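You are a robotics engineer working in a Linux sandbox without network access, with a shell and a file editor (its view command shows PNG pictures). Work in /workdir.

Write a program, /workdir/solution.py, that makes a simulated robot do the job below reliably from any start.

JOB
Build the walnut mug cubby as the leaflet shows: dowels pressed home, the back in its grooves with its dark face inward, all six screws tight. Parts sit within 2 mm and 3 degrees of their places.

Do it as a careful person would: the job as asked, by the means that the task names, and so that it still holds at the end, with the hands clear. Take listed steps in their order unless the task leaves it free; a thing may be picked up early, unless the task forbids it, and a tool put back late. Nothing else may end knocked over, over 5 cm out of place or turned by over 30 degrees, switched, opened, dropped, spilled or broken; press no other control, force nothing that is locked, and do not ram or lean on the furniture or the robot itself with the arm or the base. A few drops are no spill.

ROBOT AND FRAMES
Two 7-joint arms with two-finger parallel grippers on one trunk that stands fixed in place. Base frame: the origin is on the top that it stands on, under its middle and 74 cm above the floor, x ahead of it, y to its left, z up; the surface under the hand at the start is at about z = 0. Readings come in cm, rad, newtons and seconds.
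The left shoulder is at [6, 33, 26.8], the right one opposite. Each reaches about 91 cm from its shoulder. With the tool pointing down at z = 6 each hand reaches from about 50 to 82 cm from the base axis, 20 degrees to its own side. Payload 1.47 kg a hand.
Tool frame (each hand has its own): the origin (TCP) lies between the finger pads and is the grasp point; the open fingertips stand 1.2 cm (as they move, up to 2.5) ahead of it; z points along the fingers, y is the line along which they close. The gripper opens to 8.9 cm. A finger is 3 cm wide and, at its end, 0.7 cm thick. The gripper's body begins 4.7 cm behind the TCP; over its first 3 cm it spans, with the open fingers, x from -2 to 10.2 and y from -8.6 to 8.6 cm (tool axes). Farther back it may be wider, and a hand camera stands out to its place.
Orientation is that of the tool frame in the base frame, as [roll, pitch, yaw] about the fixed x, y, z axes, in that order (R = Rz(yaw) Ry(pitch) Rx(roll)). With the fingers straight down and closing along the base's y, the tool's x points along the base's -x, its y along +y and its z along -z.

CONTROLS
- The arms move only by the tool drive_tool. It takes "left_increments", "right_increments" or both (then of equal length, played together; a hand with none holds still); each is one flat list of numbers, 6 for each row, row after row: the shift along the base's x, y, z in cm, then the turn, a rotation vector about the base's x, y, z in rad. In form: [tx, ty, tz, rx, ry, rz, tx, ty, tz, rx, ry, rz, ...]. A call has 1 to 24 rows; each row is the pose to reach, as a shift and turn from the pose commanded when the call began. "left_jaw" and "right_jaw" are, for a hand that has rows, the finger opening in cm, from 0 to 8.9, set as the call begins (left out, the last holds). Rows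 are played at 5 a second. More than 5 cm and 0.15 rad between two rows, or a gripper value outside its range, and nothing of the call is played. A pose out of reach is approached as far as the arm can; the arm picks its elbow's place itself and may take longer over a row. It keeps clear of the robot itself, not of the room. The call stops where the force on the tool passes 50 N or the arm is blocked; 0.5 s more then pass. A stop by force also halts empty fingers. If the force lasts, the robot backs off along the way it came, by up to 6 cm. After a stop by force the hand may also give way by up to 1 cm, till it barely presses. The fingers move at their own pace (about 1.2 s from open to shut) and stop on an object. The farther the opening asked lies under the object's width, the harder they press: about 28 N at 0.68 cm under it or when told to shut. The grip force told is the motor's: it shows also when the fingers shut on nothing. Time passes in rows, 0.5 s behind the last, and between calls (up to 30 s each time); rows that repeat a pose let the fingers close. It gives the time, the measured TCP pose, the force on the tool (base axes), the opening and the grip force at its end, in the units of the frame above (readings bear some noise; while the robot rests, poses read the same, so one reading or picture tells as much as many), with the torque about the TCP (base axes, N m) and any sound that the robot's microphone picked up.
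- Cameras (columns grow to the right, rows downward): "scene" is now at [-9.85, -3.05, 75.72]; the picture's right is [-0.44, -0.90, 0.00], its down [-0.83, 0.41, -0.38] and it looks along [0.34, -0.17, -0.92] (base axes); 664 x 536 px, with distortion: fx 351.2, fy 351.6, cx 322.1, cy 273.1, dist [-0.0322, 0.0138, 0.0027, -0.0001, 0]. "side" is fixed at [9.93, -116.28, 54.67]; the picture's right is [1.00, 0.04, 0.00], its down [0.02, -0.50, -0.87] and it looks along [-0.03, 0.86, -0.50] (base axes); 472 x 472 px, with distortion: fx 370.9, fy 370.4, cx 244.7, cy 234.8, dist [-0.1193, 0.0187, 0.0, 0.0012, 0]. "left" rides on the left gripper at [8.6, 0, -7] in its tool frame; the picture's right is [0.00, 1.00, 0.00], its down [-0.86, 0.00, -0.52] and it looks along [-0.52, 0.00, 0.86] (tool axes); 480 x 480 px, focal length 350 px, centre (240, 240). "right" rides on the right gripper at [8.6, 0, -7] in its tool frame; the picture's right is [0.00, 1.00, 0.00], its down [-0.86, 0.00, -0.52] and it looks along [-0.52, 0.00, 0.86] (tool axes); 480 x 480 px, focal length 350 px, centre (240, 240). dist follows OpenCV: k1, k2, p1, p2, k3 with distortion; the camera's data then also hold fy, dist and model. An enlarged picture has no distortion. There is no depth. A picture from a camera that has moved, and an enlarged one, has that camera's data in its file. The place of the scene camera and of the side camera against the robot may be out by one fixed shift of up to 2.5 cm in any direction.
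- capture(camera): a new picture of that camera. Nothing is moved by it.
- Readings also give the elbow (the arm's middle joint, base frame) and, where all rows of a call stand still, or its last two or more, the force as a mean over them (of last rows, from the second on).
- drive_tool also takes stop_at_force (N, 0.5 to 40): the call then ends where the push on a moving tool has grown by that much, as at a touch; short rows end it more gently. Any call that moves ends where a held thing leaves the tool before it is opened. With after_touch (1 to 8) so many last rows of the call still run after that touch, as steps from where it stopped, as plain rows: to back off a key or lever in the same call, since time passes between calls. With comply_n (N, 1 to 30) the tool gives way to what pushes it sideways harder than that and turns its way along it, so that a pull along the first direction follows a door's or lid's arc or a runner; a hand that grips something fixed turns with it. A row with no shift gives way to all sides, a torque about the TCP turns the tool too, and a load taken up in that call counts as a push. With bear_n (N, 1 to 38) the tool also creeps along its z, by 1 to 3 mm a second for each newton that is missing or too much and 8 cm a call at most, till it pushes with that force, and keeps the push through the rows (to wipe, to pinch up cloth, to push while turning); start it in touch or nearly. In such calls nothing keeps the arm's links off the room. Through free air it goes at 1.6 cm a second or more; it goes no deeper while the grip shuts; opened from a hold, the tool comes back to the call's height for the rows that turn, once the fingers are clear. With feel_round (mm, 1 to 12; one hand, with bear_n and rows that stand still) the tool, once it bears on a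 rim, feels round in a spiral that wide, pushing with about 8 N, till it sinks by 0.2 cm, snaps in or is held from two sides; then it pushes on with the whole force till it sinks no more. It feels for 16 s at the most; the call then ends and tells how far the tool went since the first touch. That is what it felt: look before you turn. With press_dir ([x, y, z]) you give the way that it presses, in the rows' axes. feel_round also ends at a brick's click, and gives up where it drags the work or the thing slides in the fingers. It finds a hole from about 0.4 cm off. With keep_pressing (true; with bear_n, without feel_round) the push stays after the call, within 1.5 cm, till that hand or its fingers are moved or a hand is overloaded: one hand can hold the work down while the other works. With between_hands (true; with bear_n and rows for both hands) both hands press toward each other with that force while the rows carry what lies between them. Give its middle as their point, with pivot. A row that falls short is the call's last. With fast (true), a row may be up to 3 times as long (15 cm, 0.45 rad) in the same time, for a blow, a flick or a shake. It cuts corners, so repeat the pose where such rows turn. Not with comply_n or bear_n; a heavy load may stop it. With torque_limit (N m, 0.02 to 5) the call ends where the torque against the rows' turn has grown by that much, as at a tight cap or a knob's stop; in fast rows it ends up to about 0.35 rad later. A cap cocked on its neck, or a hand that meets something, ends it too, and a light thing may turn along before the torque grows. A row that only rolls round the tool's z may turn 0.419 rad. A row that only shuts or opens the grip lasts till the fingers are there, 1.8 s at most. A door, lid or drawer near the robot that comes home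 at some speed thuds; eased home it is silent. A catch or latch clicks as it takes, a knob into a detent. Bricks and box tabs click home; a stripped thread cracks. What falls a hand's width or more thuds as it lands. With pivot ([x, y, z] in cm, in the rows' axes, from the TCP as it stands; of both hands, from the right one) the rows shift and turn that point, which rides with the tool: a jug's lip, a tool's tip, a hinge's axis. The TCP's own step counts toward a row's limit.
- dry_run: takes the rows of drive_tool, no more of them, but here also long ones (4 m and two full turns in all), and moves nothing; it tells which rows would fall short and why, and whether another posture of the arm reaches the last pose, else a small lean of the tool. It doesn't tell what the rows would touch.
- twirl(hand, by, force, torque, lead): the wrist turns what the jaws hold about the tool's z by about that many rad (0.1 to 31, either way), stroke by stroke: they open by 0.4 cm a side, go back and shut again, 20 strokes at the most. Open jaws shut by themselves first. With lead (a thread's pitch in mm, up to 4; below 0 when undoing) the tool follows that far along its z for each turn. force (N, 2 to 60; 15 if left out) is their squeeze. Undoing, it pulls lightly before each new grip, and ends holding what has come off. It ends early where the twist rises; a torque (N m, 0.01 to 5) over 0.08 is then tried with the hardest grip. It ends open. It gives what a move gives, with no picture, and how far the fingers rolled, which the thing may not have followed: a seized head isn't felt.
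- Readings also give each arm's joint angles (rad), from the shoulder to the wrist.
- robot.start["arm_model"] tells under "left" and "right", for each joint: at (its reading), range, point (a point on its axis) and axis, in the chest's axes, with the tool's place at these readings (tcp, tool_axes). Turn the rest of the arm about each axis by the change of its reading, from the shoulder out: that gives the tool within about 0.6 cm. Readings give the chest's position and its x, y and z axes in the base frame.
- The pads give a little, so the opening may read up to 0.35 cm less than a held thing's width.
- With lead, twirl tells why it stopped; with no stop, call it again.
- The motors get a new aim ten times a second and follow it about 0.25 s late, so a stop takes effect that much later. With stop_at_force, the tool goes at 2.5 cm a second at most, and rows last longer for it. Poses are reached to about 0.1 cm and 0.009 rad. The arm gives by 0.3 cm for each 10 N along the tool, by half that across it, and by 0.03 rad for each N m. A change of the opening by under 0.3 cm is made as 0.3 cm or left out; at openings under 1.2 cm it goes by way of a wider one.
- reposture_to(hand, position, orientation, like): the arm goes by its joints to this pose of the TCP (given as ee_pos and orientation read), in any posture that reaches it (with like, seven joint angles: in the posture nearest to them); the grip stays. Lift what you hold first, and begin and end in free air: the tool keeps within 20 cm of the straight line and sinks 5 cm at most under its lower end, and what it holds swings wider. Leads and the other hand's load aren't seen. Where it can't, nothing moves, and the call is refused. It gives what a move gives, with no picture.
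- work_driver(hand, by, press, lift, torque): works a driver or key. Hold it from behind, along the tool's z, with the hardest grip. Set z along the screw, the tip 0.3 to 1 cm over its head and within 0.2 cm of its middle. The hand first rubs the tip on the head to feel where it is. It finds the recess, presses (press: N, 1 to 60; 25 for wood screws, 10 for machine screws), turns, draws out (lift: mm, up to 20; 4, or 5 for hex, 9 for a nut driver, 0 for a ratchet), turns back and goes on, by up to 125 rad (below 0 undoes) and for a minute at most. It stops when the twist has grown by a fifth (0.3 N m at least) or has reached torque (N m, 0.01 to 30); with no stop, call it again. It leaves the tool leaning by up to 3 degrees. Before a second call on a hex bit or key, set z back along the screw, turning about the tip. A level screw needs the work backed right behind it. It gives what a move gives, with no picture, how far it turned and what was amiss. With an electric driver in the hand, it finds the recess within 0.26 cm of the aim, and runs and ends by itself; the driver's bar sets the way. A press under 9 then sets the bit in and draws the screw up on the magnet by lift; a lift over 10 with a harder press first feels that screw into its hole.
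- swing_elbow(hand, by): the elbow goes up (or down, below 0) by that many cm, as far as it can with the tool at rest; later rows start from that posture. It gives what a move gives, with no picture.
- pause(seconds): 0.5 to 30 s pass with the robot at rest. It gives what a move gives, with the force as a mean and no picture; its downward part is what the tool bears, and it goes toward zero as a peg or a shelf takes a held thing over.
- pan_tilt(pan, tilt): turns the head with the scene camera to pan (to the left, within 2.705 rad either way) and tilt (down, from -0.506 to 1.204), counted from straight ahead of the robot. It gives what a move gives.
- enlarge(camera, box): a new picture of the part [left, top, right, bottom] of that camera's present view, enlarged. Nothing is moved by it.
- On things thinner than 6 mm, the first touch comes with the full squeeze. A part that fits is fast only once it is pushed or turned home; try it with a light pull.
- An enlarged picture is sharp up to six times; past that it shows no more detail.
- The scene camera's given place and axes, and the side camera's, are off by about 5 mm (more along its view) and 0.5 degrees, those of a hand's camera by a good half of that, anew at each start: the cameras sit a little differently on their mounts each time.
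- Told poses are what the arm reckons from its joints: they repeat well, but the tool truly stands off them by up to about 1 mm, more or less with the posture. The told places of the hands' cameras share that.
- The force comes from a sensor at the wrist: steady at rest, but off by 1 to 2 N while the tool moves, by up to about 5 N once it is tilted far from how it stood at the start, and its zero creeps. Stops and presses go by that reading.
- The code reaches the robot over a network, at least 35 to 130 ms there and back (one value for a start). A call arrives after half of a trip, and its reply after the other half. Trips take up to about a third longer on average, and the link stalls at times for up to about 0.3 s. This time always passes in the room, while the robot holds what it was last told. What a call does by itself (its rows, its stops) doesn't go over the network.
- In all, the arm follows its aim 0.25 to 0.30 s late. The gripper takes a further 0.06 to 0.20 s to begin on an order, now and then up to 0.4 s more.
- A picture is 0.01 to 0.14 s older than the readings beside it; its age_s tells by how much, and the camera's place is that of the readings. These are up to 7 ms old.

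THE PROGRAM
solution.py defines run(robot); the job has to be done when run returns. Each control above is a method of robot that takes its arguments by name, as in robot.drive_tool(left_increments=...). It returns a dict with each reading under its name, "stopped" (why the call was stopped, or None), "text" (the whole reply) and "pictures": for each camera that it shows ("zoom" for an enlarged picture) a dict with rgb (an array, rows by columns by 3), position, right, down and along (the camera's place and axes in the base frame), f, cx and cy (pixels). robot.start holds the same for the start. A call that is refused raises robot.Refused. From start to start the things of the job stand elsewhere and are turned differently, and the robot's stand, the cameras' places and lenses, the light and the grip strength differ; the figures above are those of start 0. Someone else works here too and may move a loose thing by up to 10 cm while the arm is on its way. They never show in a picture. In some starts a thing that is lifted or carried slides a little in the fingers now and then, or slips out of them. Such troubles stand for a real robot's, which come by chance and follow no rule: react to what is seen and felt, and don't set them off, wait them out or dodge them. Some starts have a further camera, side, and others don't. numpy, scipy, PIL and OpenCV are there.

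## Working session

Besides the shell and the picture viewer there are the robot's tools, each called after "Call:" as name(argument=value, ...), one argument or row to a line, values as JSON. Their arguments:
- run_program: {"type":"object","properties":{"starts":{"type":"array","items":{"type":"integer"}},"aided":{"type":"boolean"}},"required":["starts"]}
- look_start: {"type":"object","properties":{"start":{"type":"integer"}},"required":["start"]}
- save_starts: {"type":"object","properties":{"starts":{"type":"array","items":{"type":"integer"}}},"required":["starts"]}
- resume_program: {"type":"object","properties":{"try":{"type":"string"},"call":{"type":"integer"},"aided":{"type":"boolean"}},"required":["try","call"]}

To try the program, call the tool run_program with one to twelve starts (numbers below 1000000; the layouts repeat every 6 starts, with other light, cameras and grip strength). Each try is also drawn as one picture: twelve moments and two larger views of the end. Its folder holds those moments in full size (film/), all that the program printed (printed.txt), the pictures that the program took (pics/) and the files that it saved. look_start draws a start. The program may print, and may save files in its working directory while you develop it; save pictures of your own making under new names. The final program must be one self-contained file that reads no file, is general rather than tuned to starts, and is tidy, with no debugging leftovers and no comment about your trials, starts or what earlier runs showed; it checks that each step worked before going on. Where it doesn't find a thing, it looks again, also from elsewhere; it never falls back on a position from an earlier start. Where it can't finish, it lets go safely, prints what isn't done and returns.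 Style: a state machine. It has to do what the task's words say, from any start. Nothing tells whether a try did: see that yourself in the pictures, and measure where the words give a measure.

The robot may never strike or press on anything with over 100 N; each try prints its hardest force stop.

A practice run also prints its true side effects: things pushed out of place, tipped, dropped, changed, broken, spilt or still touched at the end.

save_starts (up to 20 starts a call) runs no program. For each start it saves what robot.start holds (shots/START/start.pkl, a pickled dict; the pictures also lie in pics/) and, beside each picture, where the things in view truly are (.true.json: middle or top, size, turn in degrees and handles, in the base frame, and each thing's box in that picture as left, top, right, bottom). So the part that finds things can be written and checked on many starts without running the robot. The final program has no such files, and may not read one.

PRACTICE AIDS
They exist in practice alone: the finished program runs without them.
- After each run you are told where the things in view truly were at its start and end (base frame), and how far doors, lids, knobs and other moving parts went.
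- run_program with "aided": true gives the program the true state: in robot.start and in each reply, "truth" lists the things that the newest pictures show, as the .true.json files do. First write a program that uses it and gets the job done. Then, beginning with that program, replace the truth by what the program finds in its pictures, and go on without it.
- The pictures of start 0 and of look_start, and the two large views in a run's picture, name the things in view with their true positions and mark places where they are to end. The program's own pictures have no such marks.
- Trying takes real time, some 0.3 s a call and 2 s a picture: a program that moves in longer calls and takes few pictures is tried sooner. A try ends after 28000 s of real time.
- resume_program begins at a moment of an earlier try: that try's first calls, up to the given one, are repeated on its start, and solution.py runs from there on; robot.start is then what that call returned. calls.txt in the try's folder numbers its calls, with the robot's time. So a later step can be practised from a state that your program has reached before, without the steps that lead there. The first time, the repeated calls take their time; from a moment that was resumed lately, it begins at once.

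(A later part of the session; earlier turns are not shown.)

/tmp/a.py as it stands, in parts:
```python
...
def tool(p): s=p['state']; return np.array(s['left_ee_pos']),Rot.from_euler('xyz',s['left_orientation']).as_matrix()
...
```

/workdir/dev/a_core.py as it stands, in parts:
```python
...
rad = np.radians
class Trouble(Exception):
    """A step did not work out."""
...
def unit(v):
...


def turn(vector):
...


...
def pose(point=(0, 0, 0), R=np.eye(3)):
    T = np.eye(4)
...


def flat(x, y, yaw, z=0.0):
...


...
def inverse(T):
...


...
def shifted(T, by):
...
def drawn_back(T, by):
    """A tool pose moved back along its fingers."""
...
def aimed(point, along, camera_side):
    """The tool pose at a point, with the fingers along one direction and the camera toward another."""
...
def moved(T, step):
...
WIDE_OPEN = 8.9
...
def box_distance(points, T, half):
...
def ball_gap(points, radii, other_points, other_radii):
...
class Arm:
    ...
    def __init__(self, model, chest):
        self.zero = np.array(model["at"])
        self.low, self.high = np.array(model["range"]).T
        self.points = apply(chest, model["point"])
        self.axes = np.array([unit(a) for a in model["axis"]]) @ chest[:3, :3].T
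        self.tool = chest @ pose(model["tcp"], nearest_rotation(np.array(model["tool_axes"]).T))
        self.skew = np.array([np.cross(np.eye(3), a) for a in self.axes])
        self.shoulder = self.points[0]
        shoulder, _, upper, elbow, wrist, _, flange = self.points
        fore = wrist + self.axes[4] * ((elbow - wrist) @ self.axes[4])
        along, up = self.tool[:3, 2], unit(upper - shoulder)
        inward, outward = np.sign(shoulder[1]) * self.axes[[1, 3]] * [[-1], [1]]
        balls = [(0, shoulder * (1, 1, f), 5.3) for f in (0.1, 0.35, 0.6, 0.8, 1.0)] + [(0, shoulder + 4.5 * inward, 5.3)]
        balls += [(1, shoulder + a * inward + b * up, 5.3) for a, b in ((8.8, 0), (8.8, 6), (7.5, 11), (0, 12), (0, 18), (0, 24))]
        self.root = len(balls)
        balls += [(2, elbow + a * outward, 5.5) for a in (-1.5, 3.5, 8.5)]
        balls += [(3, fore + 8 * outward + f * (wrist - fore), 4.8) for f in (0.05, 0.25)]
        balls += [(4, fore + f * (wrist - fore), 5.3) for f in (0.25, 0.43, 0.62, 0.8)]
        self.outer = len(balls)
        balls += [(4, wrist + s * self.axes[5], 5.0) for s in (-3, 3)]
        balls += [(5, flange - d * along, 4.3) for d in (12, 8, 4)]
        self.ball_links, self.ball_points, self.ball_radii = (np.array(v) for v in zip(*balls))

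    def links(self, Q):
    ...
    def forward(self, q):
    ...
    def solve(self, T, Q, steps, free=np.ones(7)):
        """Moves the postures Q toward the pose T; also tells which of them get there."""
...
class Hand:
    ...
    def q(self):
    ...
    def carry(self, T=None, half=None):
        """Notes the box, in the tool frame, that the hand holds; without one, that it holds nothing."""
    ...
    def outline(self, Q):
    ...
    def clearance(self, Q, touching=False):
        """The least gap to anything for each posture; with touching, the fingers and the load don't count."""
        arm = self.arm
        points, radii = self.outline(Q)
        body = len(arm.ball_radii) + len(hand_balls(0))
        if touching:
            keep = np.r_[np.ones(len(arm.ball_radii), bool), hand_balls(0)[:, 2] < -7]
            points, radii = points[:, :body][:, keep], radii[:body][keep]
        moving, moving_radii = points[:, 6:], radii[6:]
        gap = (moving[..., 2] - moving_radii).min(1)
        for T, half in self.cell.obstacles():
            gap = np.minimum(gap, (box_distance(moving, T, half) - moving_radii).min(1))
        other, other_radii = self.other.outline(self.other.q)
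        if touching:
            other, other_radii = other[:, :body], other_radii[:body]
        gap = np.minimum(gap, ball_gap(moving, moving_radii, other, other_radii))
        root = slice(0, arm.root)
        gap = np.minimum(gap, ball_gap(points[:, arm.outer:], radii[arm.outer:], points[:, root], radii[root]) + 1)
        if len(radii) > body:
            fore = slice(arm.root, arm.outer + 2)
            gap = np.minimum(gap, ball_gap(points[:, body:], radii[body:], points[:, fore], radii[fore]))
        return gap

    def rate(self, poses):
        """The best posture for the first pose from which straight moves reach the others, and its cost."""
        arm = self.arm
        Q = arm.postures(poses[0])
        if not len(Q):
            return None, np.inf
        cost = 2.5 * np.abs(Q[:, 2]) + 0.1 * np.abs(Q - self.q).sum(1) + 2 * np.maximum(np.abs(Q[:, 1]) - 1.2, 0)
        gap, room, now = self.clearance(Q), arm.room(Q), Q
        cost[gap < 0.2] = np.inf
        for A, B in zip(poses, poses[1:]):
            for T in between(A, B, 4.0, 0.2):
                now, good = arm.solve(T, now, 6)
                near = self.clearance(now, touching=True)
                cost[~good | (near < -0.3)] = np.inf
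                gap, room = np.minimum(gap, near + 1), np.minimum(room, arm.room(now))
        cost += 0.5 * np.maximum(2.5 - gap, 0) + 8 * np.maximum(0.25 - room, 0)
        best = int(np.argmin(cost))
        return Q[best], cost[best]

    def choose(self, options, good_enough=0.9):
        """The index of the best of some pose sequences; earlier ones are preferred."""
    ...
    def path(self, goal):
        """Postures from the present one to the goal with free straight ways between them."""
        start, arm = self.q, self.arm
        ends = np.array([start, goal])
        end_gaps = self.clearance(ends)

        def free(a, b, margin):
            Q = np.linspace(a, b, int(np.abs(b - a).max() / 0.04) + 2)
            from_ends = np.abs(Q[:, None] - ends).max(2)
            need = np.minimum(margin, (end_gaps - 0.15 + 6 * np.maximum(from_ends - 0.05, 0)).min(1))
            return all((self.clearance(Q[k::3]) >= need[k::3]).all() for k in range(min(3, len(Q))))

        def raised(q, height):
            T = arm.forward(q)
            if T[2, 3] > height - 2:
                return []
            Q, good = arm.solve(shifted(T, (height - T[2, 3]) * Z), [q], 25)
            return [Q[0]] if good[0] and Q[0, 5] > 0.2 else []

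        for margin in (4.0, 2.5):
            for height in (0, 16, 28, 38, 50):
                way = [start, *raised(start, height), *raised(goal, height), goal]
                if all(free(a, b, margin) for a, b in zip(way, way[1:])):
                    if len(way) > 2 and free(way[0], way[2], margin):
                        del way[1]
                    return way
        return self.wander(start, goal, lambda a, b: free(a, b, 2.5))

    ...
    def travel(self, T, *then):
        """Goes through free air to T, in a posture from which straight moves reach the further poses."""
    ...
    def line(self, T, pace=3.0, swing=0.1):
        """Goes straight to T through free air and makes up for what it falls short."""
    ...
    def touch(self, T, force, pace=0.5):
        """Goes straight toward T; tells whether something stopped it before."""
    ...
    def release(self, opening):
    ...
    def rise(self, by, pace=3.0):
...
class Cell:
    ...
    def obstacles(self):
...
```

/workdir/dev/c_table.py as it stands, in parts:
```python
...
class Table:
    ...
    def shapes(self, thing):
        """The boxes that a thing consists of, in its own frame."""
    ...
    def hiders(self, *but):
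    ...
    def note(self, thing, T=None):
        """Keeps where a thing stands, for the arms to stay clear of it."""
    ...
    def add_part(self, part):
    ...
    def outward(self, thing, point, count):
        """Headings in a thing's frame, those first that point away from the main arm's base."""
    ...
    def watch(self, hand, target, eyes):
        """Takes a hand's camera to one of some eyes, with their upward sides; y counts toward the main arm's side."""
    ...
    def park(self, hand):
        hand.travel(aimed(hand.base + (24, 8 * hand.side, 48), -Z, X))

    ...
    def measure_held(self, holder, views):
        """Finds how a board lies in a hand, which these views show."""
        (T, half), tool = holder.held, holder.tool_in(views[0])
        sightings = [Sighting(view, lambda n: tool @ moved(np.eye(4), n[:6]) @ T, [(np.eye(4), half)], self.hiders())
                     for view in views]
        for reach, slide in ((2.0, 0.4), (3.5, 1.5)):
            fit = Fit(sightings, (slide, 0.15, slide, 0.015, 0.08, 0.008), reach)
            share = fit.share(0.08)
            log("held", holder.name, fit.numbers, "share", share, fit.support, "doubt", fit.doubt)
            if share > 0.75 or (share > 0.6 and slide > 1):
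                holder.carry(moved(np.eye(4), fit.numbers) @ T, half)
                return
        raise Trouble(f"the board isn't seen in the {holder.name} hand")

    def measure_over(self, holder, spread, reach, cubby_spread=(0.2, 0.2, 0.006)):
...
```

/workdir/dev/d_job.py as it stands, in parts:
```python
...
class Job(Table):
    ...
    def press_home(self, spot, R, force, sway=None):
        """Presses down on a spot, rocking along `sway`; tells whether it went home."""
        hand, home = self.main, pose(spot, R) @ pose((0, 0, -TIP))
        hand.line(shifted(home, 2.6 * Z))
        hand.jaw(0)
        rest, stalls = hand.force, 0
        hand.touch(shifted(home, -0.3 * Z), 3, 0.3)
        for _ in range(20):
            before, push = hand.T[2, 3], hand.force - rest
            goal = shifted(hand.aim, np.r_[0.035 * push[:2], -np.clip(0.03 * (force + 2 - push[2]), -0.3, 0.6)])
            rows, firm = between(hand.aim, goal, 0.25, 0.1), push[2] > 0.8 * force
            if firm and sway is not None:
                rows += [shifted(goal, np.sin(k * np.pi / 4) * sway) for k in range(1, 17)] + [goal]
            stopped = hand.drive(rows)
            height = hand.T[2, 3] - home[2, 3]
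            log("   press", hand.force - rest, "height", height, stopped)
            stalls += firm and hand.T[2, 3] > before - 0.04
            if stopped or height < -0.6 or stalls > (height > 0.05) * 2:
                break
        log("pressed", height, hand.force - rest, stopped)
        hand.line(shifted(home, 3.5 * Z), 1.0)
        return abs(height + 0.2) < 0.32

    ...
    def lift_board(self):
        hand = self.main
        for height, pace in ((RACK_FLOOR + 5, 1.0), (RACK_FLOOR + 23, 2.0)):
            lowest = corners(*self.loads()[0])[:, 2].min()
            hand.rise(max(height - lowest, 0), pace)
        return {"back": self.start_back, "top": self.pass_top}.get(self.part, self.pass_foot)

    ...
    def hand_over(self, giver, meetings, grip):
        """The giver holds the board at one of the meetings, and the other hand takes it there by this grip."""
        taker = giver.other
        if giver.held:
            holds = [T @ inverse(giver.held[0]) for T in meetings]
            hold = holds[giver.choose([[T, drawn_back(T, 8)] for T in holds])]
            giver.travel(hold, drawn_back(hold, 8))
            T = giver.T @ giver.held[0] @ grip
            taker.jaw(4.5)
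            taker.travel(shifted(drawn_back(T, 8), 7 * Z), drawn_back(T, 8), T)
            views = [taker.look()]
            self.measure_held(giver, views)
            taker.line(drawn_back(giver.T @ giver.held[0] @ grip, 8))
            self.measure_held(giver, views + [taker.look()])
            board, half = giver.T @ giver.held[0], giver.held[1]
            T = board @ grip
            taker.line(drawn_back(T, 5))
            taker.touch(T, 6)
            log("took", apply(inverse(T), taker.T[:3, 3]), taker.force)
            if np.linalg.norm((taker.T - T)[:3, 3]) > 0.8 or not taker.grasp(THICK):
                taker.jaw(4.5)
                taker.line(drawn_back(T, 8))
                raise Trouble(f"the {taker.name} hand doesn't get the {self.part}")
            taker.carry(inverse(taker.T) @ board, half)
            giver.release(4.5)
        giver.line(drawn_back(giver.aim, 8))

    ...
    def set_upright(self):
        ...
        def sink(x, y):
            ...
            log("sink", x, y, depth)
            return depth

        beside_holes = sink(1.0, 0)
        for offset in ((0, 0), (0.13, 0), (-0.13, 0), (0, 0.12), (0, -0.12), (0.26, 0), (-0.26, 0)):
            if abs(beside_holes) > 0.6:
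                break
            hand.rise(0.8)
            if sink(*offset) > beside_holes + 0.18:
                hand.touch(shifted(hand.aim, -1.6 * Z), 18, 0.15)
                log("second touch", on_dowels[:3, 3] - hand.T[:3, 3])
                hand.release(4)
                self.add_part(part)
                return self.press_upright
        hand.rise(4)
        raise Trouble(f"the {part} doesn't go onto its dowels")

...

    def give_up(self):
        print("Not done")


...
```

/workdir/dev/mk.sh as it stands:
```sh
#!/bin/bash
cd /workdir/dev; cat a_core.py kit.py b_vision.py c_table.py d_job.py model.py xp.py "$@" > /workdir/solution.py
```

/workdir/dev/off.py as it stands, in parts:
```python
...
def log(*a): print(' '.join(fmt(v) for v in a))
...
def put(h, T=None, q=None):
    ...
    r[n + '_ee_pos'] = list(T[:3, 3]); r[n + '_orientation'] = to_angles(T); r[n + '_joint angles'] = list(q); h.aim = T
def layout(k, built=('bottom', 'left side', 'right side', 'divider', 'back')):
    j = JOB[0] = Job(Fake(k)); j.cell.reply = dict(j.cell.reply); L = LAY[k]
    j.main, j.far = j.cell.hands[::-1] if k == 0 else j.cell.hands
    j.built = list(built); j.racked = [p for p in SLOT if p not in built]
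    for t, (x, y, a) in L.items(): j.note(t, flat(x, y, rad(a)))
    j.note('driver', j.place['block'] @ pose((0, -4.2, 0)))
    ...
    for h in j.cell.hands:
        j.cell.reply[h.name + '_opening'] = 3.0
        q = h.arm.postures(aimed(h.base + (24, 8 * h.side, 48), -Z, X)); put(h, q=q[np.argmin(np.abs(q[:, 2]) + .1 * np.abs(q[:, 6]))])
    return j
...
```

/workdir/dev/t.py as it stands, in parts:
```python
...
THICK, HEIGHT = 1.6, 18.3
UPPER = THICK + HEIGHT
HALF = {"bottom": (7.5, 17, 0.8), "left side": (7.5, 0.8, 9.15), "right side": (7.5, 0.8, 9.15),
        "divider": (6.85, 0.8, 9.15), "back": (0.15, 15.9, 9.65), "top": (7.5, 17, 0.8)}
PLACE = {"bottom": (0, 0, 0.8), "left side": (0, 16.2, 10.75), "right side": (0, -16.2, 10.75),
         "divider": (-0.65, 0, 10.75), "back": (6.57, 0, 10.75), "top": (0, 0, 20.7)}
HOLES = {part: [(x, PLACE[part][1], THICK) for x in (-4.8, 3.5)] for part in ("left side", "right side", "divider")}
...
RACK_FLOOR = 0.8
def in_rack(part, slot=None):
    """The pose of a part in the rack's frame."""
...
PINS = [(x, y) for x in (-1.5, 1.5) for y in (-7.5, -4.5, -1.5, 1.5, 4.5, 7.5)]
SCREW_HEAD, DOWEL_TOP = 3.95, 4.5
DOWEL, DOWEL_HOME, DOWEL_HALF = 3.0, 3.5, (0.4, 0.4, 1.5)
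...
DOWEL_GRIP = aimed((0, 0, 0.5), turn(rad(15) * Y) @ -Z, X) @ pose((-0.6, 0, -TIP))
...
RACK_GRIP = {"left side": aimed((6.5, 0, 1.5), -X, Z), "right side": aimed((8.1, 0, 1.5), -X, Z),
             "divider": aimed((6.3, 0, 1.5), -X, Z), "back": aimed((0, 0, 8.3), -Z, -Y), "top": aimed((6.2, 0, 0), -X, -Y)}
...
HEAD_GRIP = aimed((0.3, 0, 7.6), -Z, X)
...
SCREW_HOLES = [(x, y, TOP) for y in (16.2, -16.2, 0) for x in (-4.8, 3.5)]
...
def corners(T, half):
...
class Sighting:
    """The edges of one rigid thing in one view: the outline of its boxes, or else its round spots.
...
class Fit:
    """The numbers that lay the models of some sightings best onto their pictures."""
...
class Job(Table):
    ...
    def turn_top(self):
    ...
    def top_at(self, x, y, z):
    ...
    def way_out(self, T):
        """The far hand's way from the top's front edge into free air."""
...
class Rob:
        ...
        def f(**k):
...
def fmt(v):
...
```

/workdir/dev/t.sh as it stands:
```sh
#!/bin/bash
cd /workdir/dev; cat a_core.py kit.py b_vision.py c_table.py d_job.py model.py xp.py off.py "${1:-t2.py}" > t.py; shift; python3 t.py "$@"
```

```bash
cd /workdir/dev; python3 - <<'E'
def sub(f, a, b):
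    s=open(f).read(); assert s.count(a)==1, (f, a, s.count(a)); open(f,'w').write(s.replace(a,b))
sub('a_core.py','''        moving, moving_radii = points[:, 6:], radii[6:]
''','''        moving, moving_radii = points[:, arm.column:], radii[arm.column:].copy()
        moving_radii[:arm.root - arm.column] -= 2
''')
sub('a_core.py','''        balls += [(1, shoulder + a * inward + b * up, 5.3)''','''        self.column = len(balls)
        balls += [(1, shoulder + a * inward + b * up, 5.3)''')
sub('c_table.py','aimed(hand.base + (24, 8 * hand.side, 48), -Z, X)','aimed(hand.base + (18, 30 * hand.side, 46), -Z, X + hand.side * Y)')
sub('c_table.py','''        sightings = [Sighting(view, lambda n: tool @ moved(np.eye(4), n[:6]) @ T, [(np.eye(4), half)], self.hiders())
                     for view in views]
        for reach, slide in ((2.0, 0.4), (3.5, 1.5)):
            fit = Fit(sightings, (slide, 0.15, slide, 0.015, 0.08, 0.008), reach)
            share = fit.share(0.08)
            log("held", holder.name, fit.numbers, "share", share, fit.support, "doubt", fit.doubt)
            if share > 0.75 or (share > 0.6 and slide > 1):
                holder.carry(moved(np.eye(4), fit.numbers) @ T, half)
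                return
        raise Trouble(f"the board isn't seen in the {holder.name} hand")
''','''        best, found = 0.6, None
        for reach, slide, twist in [(2.0, 0.4, 0)] + [(3.5, 1.5, twist) for twist in (0, 0.2, -0.2, 0.4, -0.4, 0.6, -0.6)]:
            B = pose(R=turn(twist * Y)) @ T
            sightings = [Sighting(view, lambda n: tool @ moved(np.eye(4), n[:6]) @ B, [(np.eye(4), half)], self.hiders())
                         for view in views]
            fit = Fit(sightings, (slide, 0.15, slide, 0.015, 0.08, 0.008), reach)
            share = fit.share(0.08)
            log("held", holder.name, twist, fit.numbers, "share", share, fit.support, "doubt", fit.doubt)
            if share > best:
                best, found = share, moved(np.eye(4), fit.numbers) @ B
            if best > 0.75:
                break
        if found is None:
            raise Trouble(f"the board isn't seen in the {holder.name} hand")
        holder.carry(found, half)
        if np.linalg.norm((found - T)[:3, 3]) > 3:
            raise Trouble(f"the board has shifted in the {holder.name} hand")
''')
sub('d_job.py','''            if stopped or height < -0.6 or stalls''','''            if stopped or height < -0.8 or stalls''')
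sub('d_job.py','''        return abs(height + 0.2) < 0.32''','''        return -0.75 < height < 0.12''')
sub('d_job.py','''        for height, pace in ((RACK_FLOOR + 5, 1.0), (RACK_FLOOR + 23, 2.0)):
''','''        others = max(corners(*box)[:, 2].max() for box in self.shapes("rack"))
        for height, pace in ((RACK_FLOOR + 5, 1.0), (others + 4, 2.0)):
''')
sub('d_job.py','''        if giver.held:
            holds''','''        if giver.held:
            if self.again:
                self.park(taker)
            holds''')
sub('d_job.py','''            if sink(*offset) > beside_holes + 0.18:
                hand.touch(shifted(hand.aim, -1.6 * Z), 18, 0.15)
                log("second touch", on_dowels[:3, 3] - hand.T[:3, 3])
                hand.release(4)
                self.add_part(part)
                return self.press_upright
        hand.rise(4)
''','''            if sink(*offset) > beside_holes + 0.11:
                hand.touch(shifted(hand.aim, -1.6 * Z), 18, 0.15)
                log("second touch", on_dowels[:3, 3] - hand.T[:3, 3])
                if on_dowels[2, 3] - hand.T[2, 3] < beside_holes + 0.36:
                    break
                hand.release(4)
                self.add_part(part)
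                return self.press_upright
        hand.rise(4, 0.5)
''')
sub('d_job.py','''    def give_up(self):
        print("Not done")
''','''    def set_down(self, hand):
        """Lays what a hand holds on a free part of the table."""
        ends, ways = sorted(self.place[thing][1, 3] for thing in ("rack", "block")), []
        for pitch in rad((35, 60, 90)):
            for spot in [(x, y, 0) for y in np.linspace(*ends, 7) for x in (20, 34, 48)]:
                away = unit(spot - hand.base)
                T = aimed(spot, np.cos(pitch) * away - np.sin(pitch) * Z, np.cross(Z, away))
                T = shifted(T, -corners(T @ hand.held[0], hand.held[1])[:, 2].min() * Z)
                ways.append([shifted(T, 2 * Z), T, drawn_back(T, 7)])
        above, low, out = ways[hand.choose(ways)]
        hand.travel(above, low, out)
        hand.touch(shifted(low, -Z), 4)
        hand.release(WIDE_OPEN)
        hand.line(out)

    def give_up(self):
        """Puts down what the hands hold, takes them clear and tells what is left to do."""
        for hand in self.cell.hands:
            steps = [self.return_driver] * bool(hand.held and self.tip is not None)
            for step in steps + [lambda: hand.held and self.set_down(hand), lambda: self.park(hand)]:
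                try:
                    step()
                except (Trouble, self.cell.robot.Refused) as trouble:
                    print(f"While letting go: {trouble}")
        counts = [sum(hole not in self.filled for hole in holes) for holes in (sum(HOLES.values(), []), SCREW_HOLES)]
        print(f"Not done: {counts[0]} dowels, {counts[1]} screws, parts {[part for part in PLACE if part not in self.built]}")
''')
E
sed -i 's/aimed(h.base + (24, 8 \* h.side, 48), -Z, X)/aimed(h.base + (18, 30 * h.side, 46), -Z, X + h.side * Y)/' off.py
cat > t2.py <<'E'
import time
for k in range(6):
    j=layout(k, ('bottom',)); m=j.main; f=j.far
    print('layout',k,'site',fmt(j.place['cubby']),'park q',m.q.round(2))
    put(m, aimed(m.base+(25,0,45),-Z,X))
    # dowel pins
    out=[]
    for pin in PINS:
        headings = [heading + twist for twist in rad((0, 15, -15)) for heading in j.outward("stand", pin, 4)]
        j.cell.reply[m.name+'_opening']=1.9
        opts=[j.place['stand']@flat(*pin, h, DOWEL_TOP - DOWEL / 2) @ DOWEL_GRIP for h in headings]
        c=[]
        for T in opts:
            c.append(m.rate([drawn_back(T,6),T])[1])
            if c[-1]<.9: break
        out.append(min(c))
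    print('  pins',np.round(out,1))
    out=[]
    m.carry(inverse(DOWEL_GRIP),DOWEL_HALF)
    for part in HOLES:
        for hole in HOLES[part]:
            c=[]
            for h in j.outward('cubby',hole,12):
                T=j.place['cubby']@flat(*hole[:2], h, THICK + DOWEL / 2) @ DOWEL_GRIP
                c.append(m.rate([drawn_back(T,4),T])[1])
                if c[-1]<.9: break
            out.append(min(c))
        m.carry(inverse(HEAD_GRIP),HALF[part]); T=j.place['cubby']@pose(PLACE[part])@HEAD_GRIP
        A=shifted(T,j.place['cubby'][:3,:3]@(2.2,4*(np.sign(PLACE[part][1]) or m.side),0))
        out.append(-m.rate([drawn_back(A,4),A])[1])
        m.carry(inverse(DOWEL_GRIP),DOWEL_HALF)
        j.add_part(part)
    print('  holes',np.round(out,1)); m.carry()
    j=layout(k, ('bottom',)); m=j.main; f=j.far; out=[]
    for part in ('left side','right side','divider','back','top'):
        j.cell.reply[m.name+'_opening']=3.2; m.carry()
        G=j.place['rack']@in_rack(part)@RACK_GRIP[part]; q,c=m.rate([drawn_back(G,12),G])
        j.racked.remove(part); j.note('rack'); m.carry(inverse(RACK_GRIP[part]),HALF[part]); g=[]
        others = max(corners(*box)[:, 2].max() for box in j.shapes("rack"))
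        for z in np.linspace(0,others+3.2,8):
            Q,ok=m.arm.solve(shifted(G,z*Z),[q],20); q=Q[0]
            P,r=m.outline(q); n=len(m.load); O,orr=f.outline(f.q); A=m.arm.root
            g.append(min(ball_gap(P[:,-n:],r[-n:],O,orr)[0],ball_gap(P[:,-n:],r[-n:],P[:,:A],r[:A])[0]))
        out.append((round(c,1),round(min(g),1))); j.add_part(part)
    print('  rack',out)
E
time ./t.sh t2.py
```

```text
layout 0 site (26.50 -24.00 0.00 | -4.00) park q [-1.03 -0.33  0.    1.7  -0.    1.77 -0.24]
  pins [0.4 0.4 0.4 0.4 0.4 0.4 0.4 0.4 0.4 0.4 0.4 0.4]
  holes [ 0.5  0.3 -0.8  0.2  0.7 -0.2  0.2  0.3 -0.2]
  rack [(np.float64(0.5), np.float64(5.3)), (np.float64(0.4), np.float64(16.0)), (np.float64(0.4), np.float64(10.6)), (np.float64(0.4), np.float64(21.0)), (np.float64(0.5), np.float64(1.6))]
layout 1 site (28.50 24.00 0.00 | 4.00) park q [-1.03 -0.33  0.    1.7  -0.    1.77 -0.24]
  pins [0.5 0.5 0.7 0.9 1.2 1.  0.5 0.5 0.5 0.5 0.6 0.4]
  holes [ 0.2  0.2 -0.2  0.3  0.3 -0.3  0.2  0.2 -0.2]
  rack [(np.float64(0.2), np.float64(35.2)), (np.float64(0.2), np.float64(25.3)), (np.float64(0.2), np.float64(30.2)), (np.float64(0.2), np.float64(18.1)), (np.float64(0.2), np.float64(38.7))]
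layout 2 site (28.50 24.00 0.00 | 4.00) park q [-1.03 -0.33  0.    1.7  -0.    1.77 -0.25]
  pins [inf 0.8 0.6 0.6 0.6 1.1 0.9 0.7 0.6 0.6 0.6 0.4]
  holes [ 0.2  0.3 -0.2  0.3  0.3 -0.3  0.2  0.3 -0.2]
  rack [(np.float64(0.2), np.float64(31.5)), (np.float64(0.2), np.float64(21.2)), (np.float64(0.2), np.float64(26.3)), (np.float64(0.2), np.float64(14.7)), (np.float64(0.2), np.float64(35.9))]
layout 3 site (26.00 23.00 0.00 | 4.00) park q [-1.03 -0.33  0.    1.7  -0.    1.77 -0.24]
  pins [0.3 0.3 0.8 0.9 0.8 0.7 0.3 0.3 0.3 0.3 0.8 0.5]
  holes [ 0.4  0.3 -0.9  0.4  0.3 -0.4  0.2  0.3 -0.2]
  rack [(np.float64(0.2), np.float64(33.2)), (np.float64(0.2), np.float64(24.0)), (np.float64(0.2), np.float64(28.5)), (np.float64(0.2), np.float64(16.1)), (np.float64(0.2), np.float64(35.8))]
layout 4 site (28.50 24.00 0.00 | 4.00) park q [-1.03 -0.33  0.    1.7  -0.    1.77 -0.25]
  pins [0.5 0.5 0.8 0.4 0.4 0.4 0.4 0.4 0.7 0.4 0.6 0.4]
  holes [ 0.2  0.2 -0.2  0.3  0.3 -0.3  0.2  0.2 -0.2]
  rack [(np.float64(0.2), np.float64(30.9)), (np.float64(0.2), np.float64(20.8)), (np.float64(0.2), np.float64(25.7)), (np.float64(0.2), np.float64(13.9)), (np.float64(0.2), np.float64(35.0))]
layout 5 site (28.00 25.00 0.00 | 4.00) park q [-1.03 -0.33  0.    1.7   0.    1.77 -0.25]
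  pins [0.7 0.7 0.8 0.6 0.4 0.7 0.9 0.9 0.6 0.9 0.3 0.3]
  holes [ 0.2  0.3 -0.2  0.3  0.3 -1.3  0.2  0.4 -0.2]
  rack [(np.float64(0.2), np.float64(33.1)), (np.float64(0.2), np.float64(24.3)), (np.float64(0.2), np.float64(28.5)), (np.float64(0.2), np.float64(16.2)), (np.float64(0.2), np.float64(35.2))]
real	0m22.303s
user	0m22.001s
sys	0m0.324s
```

```bash
cd /workdir/dev; sed -i 's/aimed(hand.base + (18, 30 \* hand.side, 46), -Z, X + hand.side \* Y)/aimed(hand.base + (2, 34 * hand.side, 46), -Z, hand.side * Y)/' c_table.py
sed -i 's/aimed(h.base + (18, 30 \* h.side, 46), -Z, X + h.side \* Y)/aimed(h.base + (2, 34 * h.side, 46), -Z, h.side * Y)/' off.py
./t.sh t2.py | sed 's/np.float64//g' | grep -v holes
cat > t3.py <<'E'
import time
def fake_travel(h):
    def tp(goal):
        t=time.time(); way=h.path(np.array(goal)); dist=sum(np.abs(b-a).max() for a,b in zip(way,way[1:]))
        tw=0
        if h.held:
            for a,b in zip(way,way[1:]):
                for q in np.linspace(a,b,12):
                    T=h.arm.forward(q); tw=max(tw,abs(np.cross(h.held[0][:3,3],T[:3,:3].T@-Z)[1])*8*np.prod(h.held[1])*6.1e-5)
        print('     way',h.name,len(way),'%.1f rad'%dist,'%.1fs'%(time.time()-t),'twist %.2f'%tw); put(h,q=np.array(goal))
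    return tp
for k in range(6):
    j=layout(k); m=j.main; f=j.far; side=m.side; print('layout',k)
    for h in j.cell.hands: h.take_posture=fake_travel(h)
    try:
        j.part='top'; j.racked=[]; j.note('rack'); m.carry(inverse(RACK_GRIP['top']),HALF['top'])
        G=j.place['rack']@in_rack('top')@RACK_GRIP['top']; m.carry(); put(m,shifted(G,7.2*Z)); m.carry(inverse(RACK_GRIP['top']),HALF['top'])
        grip = aimed((-7.1, -9.3 * side, 0), (np.cos(rad(55)), side * np.sin(rad(55)), 0), -X)
        holds=[T @ inverse(m.held[0]) for T in [flat(38, 0, rad(55) * side, 44), flat(36, 8 * side, rad(60) * side, 44)]]
        hold = holds[m.choose([[T, drawn_back(T, 8)] for T in holds])]; m.travel(hold,drawn_back(hold,8))
        T=m.T@m.held[0]@grip; f.travel(shifted(drawn_back(T, 8), 7 * Z), drawn_back(T, 8), T)
        put(f,q=f.arm.solve(T,[f.q],30)[0][0]); f.carry(inverse(grip),HALF['top']); m.carry(); put(m,q=m.arm.solve(drawn_back(m.T,8),[m.q],30)[0][0])
        j.turn_top(); home=j.top_at(0,0,0)
        print('   cost',f.rate([j.top_at(-2.5, -3 * side, 4), j.top_at(0, 0, 2), home, *j.way_out(home)]))
        f.travel(j.top_at(-2.5, -3 * side, 4), j.top_at(0, 0, 2), home, *j.way_out(home))
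        j.watch(m, (0, -1, UPPER), [((4, 2, 55), X), ((4, 4, 55), Y)])
        f.carry(); j.add_part('top'); put(f,q=f.arm.solve(j.way_out(home)[-1],[f.q],40)[0][0]); j.park(f)
        for eyes in ([((22, 10, 45), X)], [((0, 25, 48), Y), ((4, 25, 48), X)]): j.watch(m,(0,0,15),eyes)
    except Trouble as e: print('TROUBLE',e)
E
./t.sh t3.py
```

```text
layout 0 site (26.50 -24.00 0.00 | -4.00) park q [-1.51 -0.36  0.    1.73 -0.    1.78  0.06]
  pins [0.4 0.4 0.4 0.4 0.4 0.4 0.4 0.4 0.4 0.4 0.4 0.4]
  rack [((0.5), (6.8)), ((0.4), (17.6)), ((0.5), (12.1)), ((0.4), (22.4)), ((0.8), (4.9))]
layout 1 site (28.50 24.00 0.00 | 4.00) park q [-1.51 -0.36  0.    1.73 -0.    1.78  0.06]
  pins [0.5 0.5 0.5 0.9 1.2 1.  0.5 0.5 0.3 0.5 0.6 0.4]
  rack [((0.3), (35.2)), ((0.3), (25.3)), ((0.3), (30.2)), ((0.3), (18.1)), ((0.3), (38.7))]
layout 2 site (28.50 24.00 0.00 | 4.00) park q [-1.51 -0.36  0.    1.73 -0.    1.78  0.06]
  pins [0.6 0.6 0.6 0.6 0.6 0.5 0.7 0.7 0.6 0.6 0.8 0.4]
  rack [((0.3), (31.5)), ((0.3), (21.2)), ((0.3), (26.3)), ((0.3), (14.7)), ((0.3), (35.9))]
layout 3 site (26.00 23.00 0.00 | 4.00) park q [-1.51 -0.36  0.    1.73 -0.    1.78  0.06]
  pins [0.3 0.3 0.8 0.9 0.8 0.7 0.3 0.3 0.3 0.3 0.8 0.5]
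  rack [((0.3), (33.2)), ((0.2), (24.0)), ((0.3), (28.5)), ((0.3), (16.1)), ((0.3), (35.8))]
layout 4 site (28.50 24.00 0.00 | 4.00) park q [-1.51 -0.36  0.    1.73 -0.    1.78  0.06]
  pins [0.5 0.5 0.5 0.4 0.4 0.4 0.4 0.4 0.4 0.4 0.6 0.4]
  rack [((0.3), (30.9)), ((0.3), (20.8)), ((0.3), (25.7)), ((0.3), (13.9)), ((0.3), (35.0))]
layout 5 site (28.00 25.00 0.00 | 4.00) park q [-1.51 -0.36  0.    1.73  0.    1.78  0.06]
  pins [0.7 0.5 0.8 0.7 0.3 0.7 0.9 0.5 0.6 0.3 0.3 0.3]
  rack [((0.2), (33.1)), ((0.2), (24.3)), ((0.2), (28.5)), ((0.2), (16.2)), ((0.2), (35.2))]
layout 0
     way right 5 1.8 rad 1.5s twist 0.16
     way left 2 2.7 rad 0.0s twist 0.00
     way right 2 2.6 rad 0.0s twist 0.00
     way left 2 1.2 rad 0.0s twist 0.15
     way left 2 2.8 rad 0.1s twist 0.15
     way left 2 1.3 rad 0.0s twist 0.11
     way left 2 0.7 rad 0.0s twist 0.02
   cost (array([ 1.524, -0.295,  0.   ,  2.856, -2.569,  1.068,  1.269]), np.float64(inf))
TROUBLE the left hand can't reach its place
layout 1
     way left 4 2.2 rad 3.6s twist 0.05
     way right 2 2.7 rad 0.0s twist 0.00
     way left 2 1.5 rad 0.0s twist 0.00
     way right 2 1.2 rad 0.0s twist 0.15
     way right 2 2.8 rad 0.1s twist 0.15
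     way right 2 1.3 rad 0.0s twist 0.11
     way right 2 0.7 rad 0.0s twist 0.02
   cost (array([ 1.445, -0.286,  0.   ,  2.845, -2.656,  1.043,  1.311]), np.float64(inf))
TROUBLE the right hand can't reach its place
layout 2
     way left 4 2.6 rad 0.3s twist 0.07
     way right 2 2.7 rad 0.0s twist 0.00
     way left 2 1.5 rad 0.0s twist 0.00
     way right 2 1.2 rad 0.0s twist 0.15
     way right 2 2.8 rad 0.1s twist 0.15
     way right 2 1.3 rad 0.0s twist 0.11
     way right 2 0.7 rad 0.0s twist 0.02
   cost (array([ 1.446, -0.286,  0.   ,  2.845, -2.655,  1.043,  1.31 ]), np.float64(inf))
TROUBLE the right hand can't reach its place
layout 3
     way left 4 2.6 rad 4.0s twist 0.06
     way right 2 2.7 rad 0.0s twist 0.00
     way left 2 1.5 rad 0.0s twist 0.00
     way right 2 1.2 rad 0.1s twist 0.15
     way right 2 2.8 rad 0.1s twist 0.15
     way right 2 1.3 rad 0.0s twist 0.11
     way right 2 0.7 rad 0.0s twist 0.02
   cost (array([ 1.543, -0.335,  0.   ,  2.891, -2.548,  1.069,  1.257]), np.float64(inf))
TROUBLE the right hand can't reach its place
layout 4
     way left 4 2.6 rad 0.3s twist 0.06
     way right 2 2.7 rad 0.0s twist 0.00
     way left 2 1.5 rad 0.0s twist 0.00
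     way right 2 1.2 rad 0.0s twist 0.15
     way right 2 2.8 rad 0.1s twist 0.15
     way right 2 1.3 rad 0.0s twist 0.11
     way right 2 0.7 rad 0.0s twist 0.02
   cost (array([ 1.447, -0.286,  0.   ,  2.846, -2.654,  1.044,  1.311]), np.float64(inf))
TROUBLE the right hand can't reach its place
layout 5
     way left 3 2.4 rad 2.9s twist 0.30
     way right 2 2.7 rad 0.1s twist 0.00
     way left 2 1.5 rad 0.0s twist 0.00
     way right 2 1.2 rad 0.0s twist 0.15
     way right 2 2.8 rad 0.1s twist 0.15
     way right 2 1.3 rad 0.1s twist 0.11
     way right 2 0.7 rad 0.0s twist 0.02
   cost (array([ 1.47 , -0.252,  0.   ,  2.816, -2.63 ,  1.054,  1.3  ]), np.float64(inf))
TROUBLE the right hand can't reach its place
```

```bash
cd /workdir/dev; cat > sub.py <<'E'
def sub(f, a, b):
    s=open(f).read(); assert s.count(a)==1, (f, a, s.count(a)); open(f,'w').write(s.replace(a,b))
E
python3 - <<'E'
from sub import sub
sub('a_core.py','''        moving, moving_radii = points[:, arm.column:], radii[arm.column:].copy()
        moving_radii[:arm.root - arm.column] -= 2
        gap = (moving[..., 2] - moving_radii).min(1)
        for T, half in self.cell.obstacles():
            gap = np.minimum(gap, (box_distance(moving, T, half) - moving_radii).min(1))
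''','''        moving, moving_radii = points[:, arm.column:], radii[arm.column:]
        slack = 2.7 * (np.arange(arm.column, len(radii)) < arm.root)  # the shoulder keeps to its way exactly
        gap = (moving[..., 2] - moving_radii).min(1)
        for T, half in self.cell.obstacles():
            gap = np.minimum(gap, (box_distance(moving, T, half) - moving_radii + slack).min(1))
''')
sub('a_core.py','''    def rate(self, poses):''','''    def strain(self, Q):
        """For each posture, how hard the load's weight turns it between the pads, against what they hold safely."""
        if not self.held:
            return np.zeros(len(Q))
        (T, half), down = self.held, -(self.arm.links(Q)[0][:, -1] @ self.arm.tool[:3, :3])[:, 2]
        return np.abs(np.cross(T[:3, 3], down)[:, 1]) * np.prod(half) / min(half) / 400

    def rate(self, poses):''')
sub('a_core.py','''        end_gaps = self.clearance(ends)

        def free(a, b, margin):
            Q = np.linspace(a, b, int(np.abs(b - a).max() / 0.04) + 2)
''','''        end_gaps, most_strain = self.clearance(ends), max(1, *self.strain(ends) + 0.15)

        def free(a, b, margin):
            Q = np.linspace(a, b, int(np.abs(b - a).max() / 0.04) + 2)
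            if self.strain(Q).max() > most_strain:
                return False
''')
sub('c_table.py','''        hand.travel(aimed(hand.base + (2, 34 * hand.side, 46), -Z, hand.side * Y))''','''        """Takes a hand up and away, with its arm's broad shoulder turned from where the other one works."""
        away = np.array((24, 8 * hand.side, 0) if hand is self.main else (2, 34 * hand.side, 0))
        hand.travel(aimed(hand.base + away + 47 * Z, -Z, away))''')
E
./t.sh t3.py
```

```text
layout 0
     way right 5 1.6 rad 1.4s twist 0.13
     way left 2 2.7 rad 0.0s twist 0.00
     way right 2 2.7 rad 0.1s twist 0.00
     way left 2 1.2 rad 0.0s twist 0.15
     way left 2 2.8 rad 0.1s twist 0.15
     way left 2 1.3 rad 0.1s twist 0.11
     way left 2 0.7 rad 0.0s twist 0.02
   cost (array([ 1.524, -0.295,  0.   ,  2.856, -2.569,  1.068,  1.269]), np.float64(0.5216289393021913))
     way left 4 1.1 rad 1.7s twist 0.06
     way right 2 1.0 rad 0.0s twist 0.00
     way left 2 2.9 rad 0.0s twist 0.00
     way right 2 0.9 rad 0.0s twist 0.00
     way right 2 1.4 rad 0.0s twist 0.00
layout 1
     way left 4 2.6 rad 4.0s twist 0.15
     way right 2 2.7 rad 0.0s twist 0.00
     way left 2 1.3 rad 0.0s twist 0.00
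     way right 2 1.2 rad 0.0s twist 0.15
     way right 2 2.8 rad 0.1s twist 0.15
     way right 2 1.3 rad 0.0s twist 0.11
     way right 2 0.7 rad 0.0s twist 0.02
   cost (array([ 1.445, -0.286,  0.   ,  2.845, -2.656,  1.043,  1.311]), np.float64(0.5287667300599077))
     way right 4 1.0 rad 1.8s twist 0.09
     way left 2 0.9 rad 0.0s twist 0.00
     way right 2 2.8 rad 0.0s twist 0.00
     way left 2 0.8 rad 0.0s twist 0.00
     way left 2 1.4 rad 0.0s twist 0.00
layout 2
     way left 4 2.6 rad 0.4s twist 0.07
     way right 2 2.7 rad 0.0s twist 0.00
     way left 2 1.3 rad 0.0s twist 0.00
     way right 2 1.2 rad 0.0s twist 0.15
     way right 2 2.8 rad 0.1s twist 0.15
     way right 2 1.3 rad 0.0s twist 0.11
     way right 2 0.7 rad 0.0s twist 0.02
   cost (array([ 1.446, -0.286,  0.   ,  2.845, -2.655,  1.043,  1.31 ]), np.float64(0.5286083503670783))
     way right 4 1.1 rad 1.7s twist 0.07
     way left 2 0.9 rad 0.0s twist 0.00
     way right 2 2.8 rad 0.0s twist 0.00
     way left 2 0.8 rad 0.0s twist 0.00
     way left 2 1.4 rad 0.0s twist 0.00
layout 3
     way left 4 2.6 rad 3.7s twist 0.06
     way right 2 2.7 rad 0.0s twist 0.00
     way left 2 1.3 rad 0.0s twist 0.00
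     way right 2 1.2 rad 0.0s twist 0.15
     way right 2 2.8 rad 0.1s twist 0.15
     way right 2 1.3 rad 0.0s twist 0.11
     way right 2 0.7 rad 0.0s twist 0.02
   cost (array([ 1.543, -0.335,  0.   ,  2.891, -2.548,  1.069,  1.257]), np.float64(0.5874604998865902))
     way right 3 1.0 rad 1.5s twist 0.03
     way left 2 1.1 rad 0.0s twist 0.00
     way right 2 2.9 rad 0.0s twist 0.00
     way left 2 0.9 rad 0.0s twist 0.00
     way left 2 1.4 rad 0.0s twist 0.00
layout 4
     way left 4 2.6 rad 0.4s twist 0.06
     way right 2 2.7 rad 0.1s twist 0.00
     way left 2 1.3 rad 0.0s twist 0.00
     way right 2 1.2 rad 0.0s twist 0.15
     way right 2 2.8 rad 0.1s twist 0.15
     way right 2 1.3 rad 0.0s twist 0.11
     way right 2 0.7 rad 0.0s twist 0.02
   cost (array([ 1.447, -0.286,  0.   ,  2.846, -2.654,  1.044,  1.311]), np.float64(0.5286640661913886))
     way right 4 1.1 rad 1.9s twist 0.07
     way left 2 0.9 rad 0.0s twist 0.00
     way right 2 2.8 rad 0.0s twist 0.00
     way left 2 0.8 rad 0.0s twist 0.00
     way left 2 1.4 rad 0.0s twist 0.00
layout 5
     way left 4 2.2 rad 3.7s twist 0.04
     way right 2 2.7 rad 0.1s twist 0.00
     way left 2 1.3 rad 0.0s twist 0.00
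     way right 2 1.2 rad 0.0s twist 0.15
     way right 2 2.8 rad 0.1s twist 0.15
     way right 2 1.3 rad 0.0s twist 0.11
     way right 2 0.7 rad 0.0s twist 0.02
   cost (array([ 1.47 , -0.252,  0.   ,  2.816, -2.63 ,  1.054,  1.3  ]), np.float64(0.526944839682337))
     way right 4 1.1 rad 1.7s twist 0.07
     way left 2 0.8 rad 0.0s twist 0.00
     way right 2 2.9 rad 0.0s twist 0.00
     way left 2 0.7 rad 0.0s twist 0.00
     way left 2 1.4 rad 0.0s twist 0.00
```

```bash
cd /workdir/dev; ./mk.sh
```

```text
(no output)
```

Call:
run_program(
  starts=[7],
)

```text
start 7: the program ran to its end; ended at 72 s after 58 calls; force stops 0; side effects: none; picture: runs/054_start7/film.png
truly, at the start (base frame, cm): cubby bottom middle [22.3, 27.4, 0.8], turned -90.0 degrees; cubby side middle [26.8, 73.3, 8.3], turned 5.0 degrees; cubby side middle [27.8, 62.3, 8.3], turned 5.0 degrees; cubby divider middle [27.3, 67.8, 7.7], turned 5.0 degrees; cubby back middle [28.3, 57.1, 10.5], turned 5.0 degrees; cubby top middle [26.2, 79.2, 8.3], turned 5.0 degrees; wooden dowel middle [8.1, -9.9, 3.0], turned -95.0 degrees; wooden dowel middle [7.8, -12.9, 3.0], turned -95.0 degrees; wooden dowel middle [11.6, -4.2, 3.0], turned -95.0 degrees; wooden dowel middle [11.3, -7.2, 3.0], turned -95.0 degrees; cross screwdriver middle [31.0, -5.9, 10.1], turned -90.0 degrees; electric cross screwdriver middle [30.9, -14.3, 15.9], turned -90.0 degrees; way bar (green end pushed in: it drives in; red: o middle [30.4, -14.3, 10.8], slid to 0.5 (shut -0.5, open 0.5); tool block middle [31.0, -10.0, 3.5], turned -90.0 degrees; leaflet middle [58.1, 22.5, 13.3], turned -99.0 degrees; board holder middle [27.3, 68.3, 2.0], turned -85.0 degrees
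truly, at the end (base frame, cm): cubby bottom middle [22.3, 27.4, 0.8], turned -90.0 degrees; cubby side middle [26.8, 73.3, 8.3], turned 5.0 degrees; cubby side middle [27.8, 62.3, 8.3], turned 5.0 degrees; cubby divider middle [27.3, 67.8, 7.7], turned 5.0 degrees; cubby back middle [28.3, 57.1, 10.5], turned 5.0 degrees; cubby top middle [26.2, 79.2, 8.3], turned 5.0 degrees; wooden dowel middle [8.1, -9.9, 3.0], turned -95.0 degrees; wooden dowel middle [7.8, -12.9, 3.0], turned -95.0 degrees; wooden dowel middle [11.6, -4.2, 3.0], turned -95.0 degrees; wooden dowel middle [11.3, -7.2, 3.0], turned -95.0 degrees
truly, parts that move: way bar (green end pushed in: it drives in; red: o slides from -5 (shut) to 5 (open) mm: 5 at the start, 5 to 5 on the way, 5 at the end
survey: the left hand doesn't get to its place
survey: the left hand doesn't get to its place
survey: the left hand doesn't get to its place
survey: the left hand doesn't get to its place
While letting go: the right hand doesn't get to its place
Not done: 6 dowels, 6 screws, parts ['left side', 'right side', 'divider', 'back', 'top']
```

```bash
cd /workdir/dev; cat > brief.sh <<'E'
#!/bin/bash
# brief.sh [run] : the notable lines of a try
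cd /workdir/runs; d=$(ls -d ${1:-[0-9]}*|tail -1); echo $d
grep -E 'TROUBLE|REFUSED|STOP|SOUND|sweep|felt|search' $d/log.txt | grep -vE '^\[2[0-9] [0-9]*\] search|STOP work_driver' | cut -c1-${2:-200} | head -40
grep STATE $d/log.txt | tail -1; tail -4 $d/printed.txt | cut -c1-300
E
chmod +x brief.sh; ./brief.sh
```

```text
054_start7
[6 11] sweep left False want [ 1.11 -1.48 -0.4   1.69 -1.1   2.14  0.02] got [ 0.04 -0.75 -0.77  1.8  -0.16  1.48 -0.71] None
[8 13] sweep left False want [ 1.11 -1.48 -0.4   1.69 -1.1   2.14  0.02] got [ 0.04 -0.75 -0.77  1.8  -0.16  1.48 -0.71] None
[10 15] sweep left False want [ 1.11 -1.48 -0.4   1.69 -1.1   2.14  0.02] got [ 0.04 -0.75 -0.77  1.8  -0.16  1.48 -0.72] None
[12 18] sweep left False want [ 1.11 -1.48 -0.4   1.69 -1.1   2.14  0.02] got [ 0.04 -0.75 -0.77  1.8  -0.16  1.47 -0.72] None
[12 18] TROUBLE survey the left hand doesn't get to its place None
[18 23] sweep left False want [ 1.11 -1.48 -0.4   1.69 -1.1   2.14  0.02] got [ 0.04 -0.74 -0.77  1.8  -0.15  1.48 -0.72] None
[20 25] sweep left False want [ 1.11 -1.48 -0.4   1.69 -1.1   2.14  0.02] got [ 0.04 -0.75 -0.77  1.8  -0.17  1.48 -0.71] None
[22 28] sweep left False want [ 1.11 -1.48 -0.4   1.69 -1.1   2.14  0.02] got [ 0.04 -0.76 -0.77  1.8  -0.16  1.48 -0.71] None
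[24 30] sweep left False want [ 1.11 -1.48 -0.4   1.69 -1.1   2.14  0.02] got [ 0.04 -0.75 -0.77  1.8  -0.16  1.48 -0.72] None
[24 30] TROUBLE survey the left hand doesn't get to its place None
[30 36] sweep left False want [ 1.11 -1.48 -0.4   1.69 -1.1   2.14  0.02] got [ 0.03 -0.75 -0.77  1.81 -0.16  1.47 -0.72] None
[32 38] sweep left False want [ 1.11 -1.48 -0.4   1.69 -1.1   2.14  0.02] got [ 0.05 -0.75 -0.78  1.8  -0.17  1.48 -0.71] None
[34 40] sweep left False want [ 1.11 -1.48 -0.4   1.69 -1.1   2.14  0.02] got [ 0.05 -0.75 -0.77  1.8  -0.17  1.48 -0.7 ] None
[36 42] sweep left False want [ 1.11 -1.48 -0.4   1.69 -1.1   2.14  0.02] got [ 0.04 -0.76 -0.77  1.81 -0.16  1.48 -0.71] None
[36 42] TROUBLE survey the left hand doesn't get to its place None
[42 48] sweep left False want [ 1.11 -1.48 -0.4   1.69 -1.1   2.14  0.02] got [ 0.04 -0.75 -0.77  1.8  -0.16  1.48 -0.71] None
[44 50] sweep left False want [ 1.11 -1.48 -0.4   1.69 -1.1   2.14  0.02] got [ 0.04 -0.75 -0.77  1.8  -0.16  1.47 -0.72] None
[46 52] sweep left False want [ 1.11 -1.48 -0.4   1.69 -1.1   2.14  0.02] got [ 0.04 -0.75 -0.77  1.8  -0.17  1.48 -0.7 ] None
[48 54] sweep left False want [ 1.11 -1.48 -0.4   1.69 -1.1   2.14  0.02] got [ 0.04 -0.75 -0.77  1.8  -0.16  1.48 -0.71] None
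[48 54] TROUBLE survey the left hand doesn't get to its place None
[52 66] sweep right False want [ 0.92 -1.31 -0.4   1.5  -1.1   2.71  1.27] got [ 0.16 -0.85 -0.77  1.62 -0.66  2.1   0.73] None
[54 68] sweep right False want [ 0.92 -1.31 -0.4   1.5  -1.1   2.71  1.27] got [ 0.1  -0.81 -0.78  1.62 -0.62  2.07  0.69] None
[56 70] sweep right False want [ 0.92 -1.31 -0.4   1.5  -1.1   2.71  1.27] got [ 0.16 -0.85 -0.77  1.61 -0.66  2.11  0.73] None
[58 72] sweep right False want [ 0.92 -1.31 -0.4   1.5  -1.1   2.71  1.27] got [ 0.1  -0.82 -0.78  1.63 -0.62  2.07  0.69] None
[48 54] STATE survey None None real 18
survey: the left hand doesn't get to its place
survey: the left hand doesn't get to its place
While letting go: the right hand doesn't get to its place
Not done: 6 dowels, 6 screws, parts ['left side', 'right side', 'divider', 'back', 'top']
```

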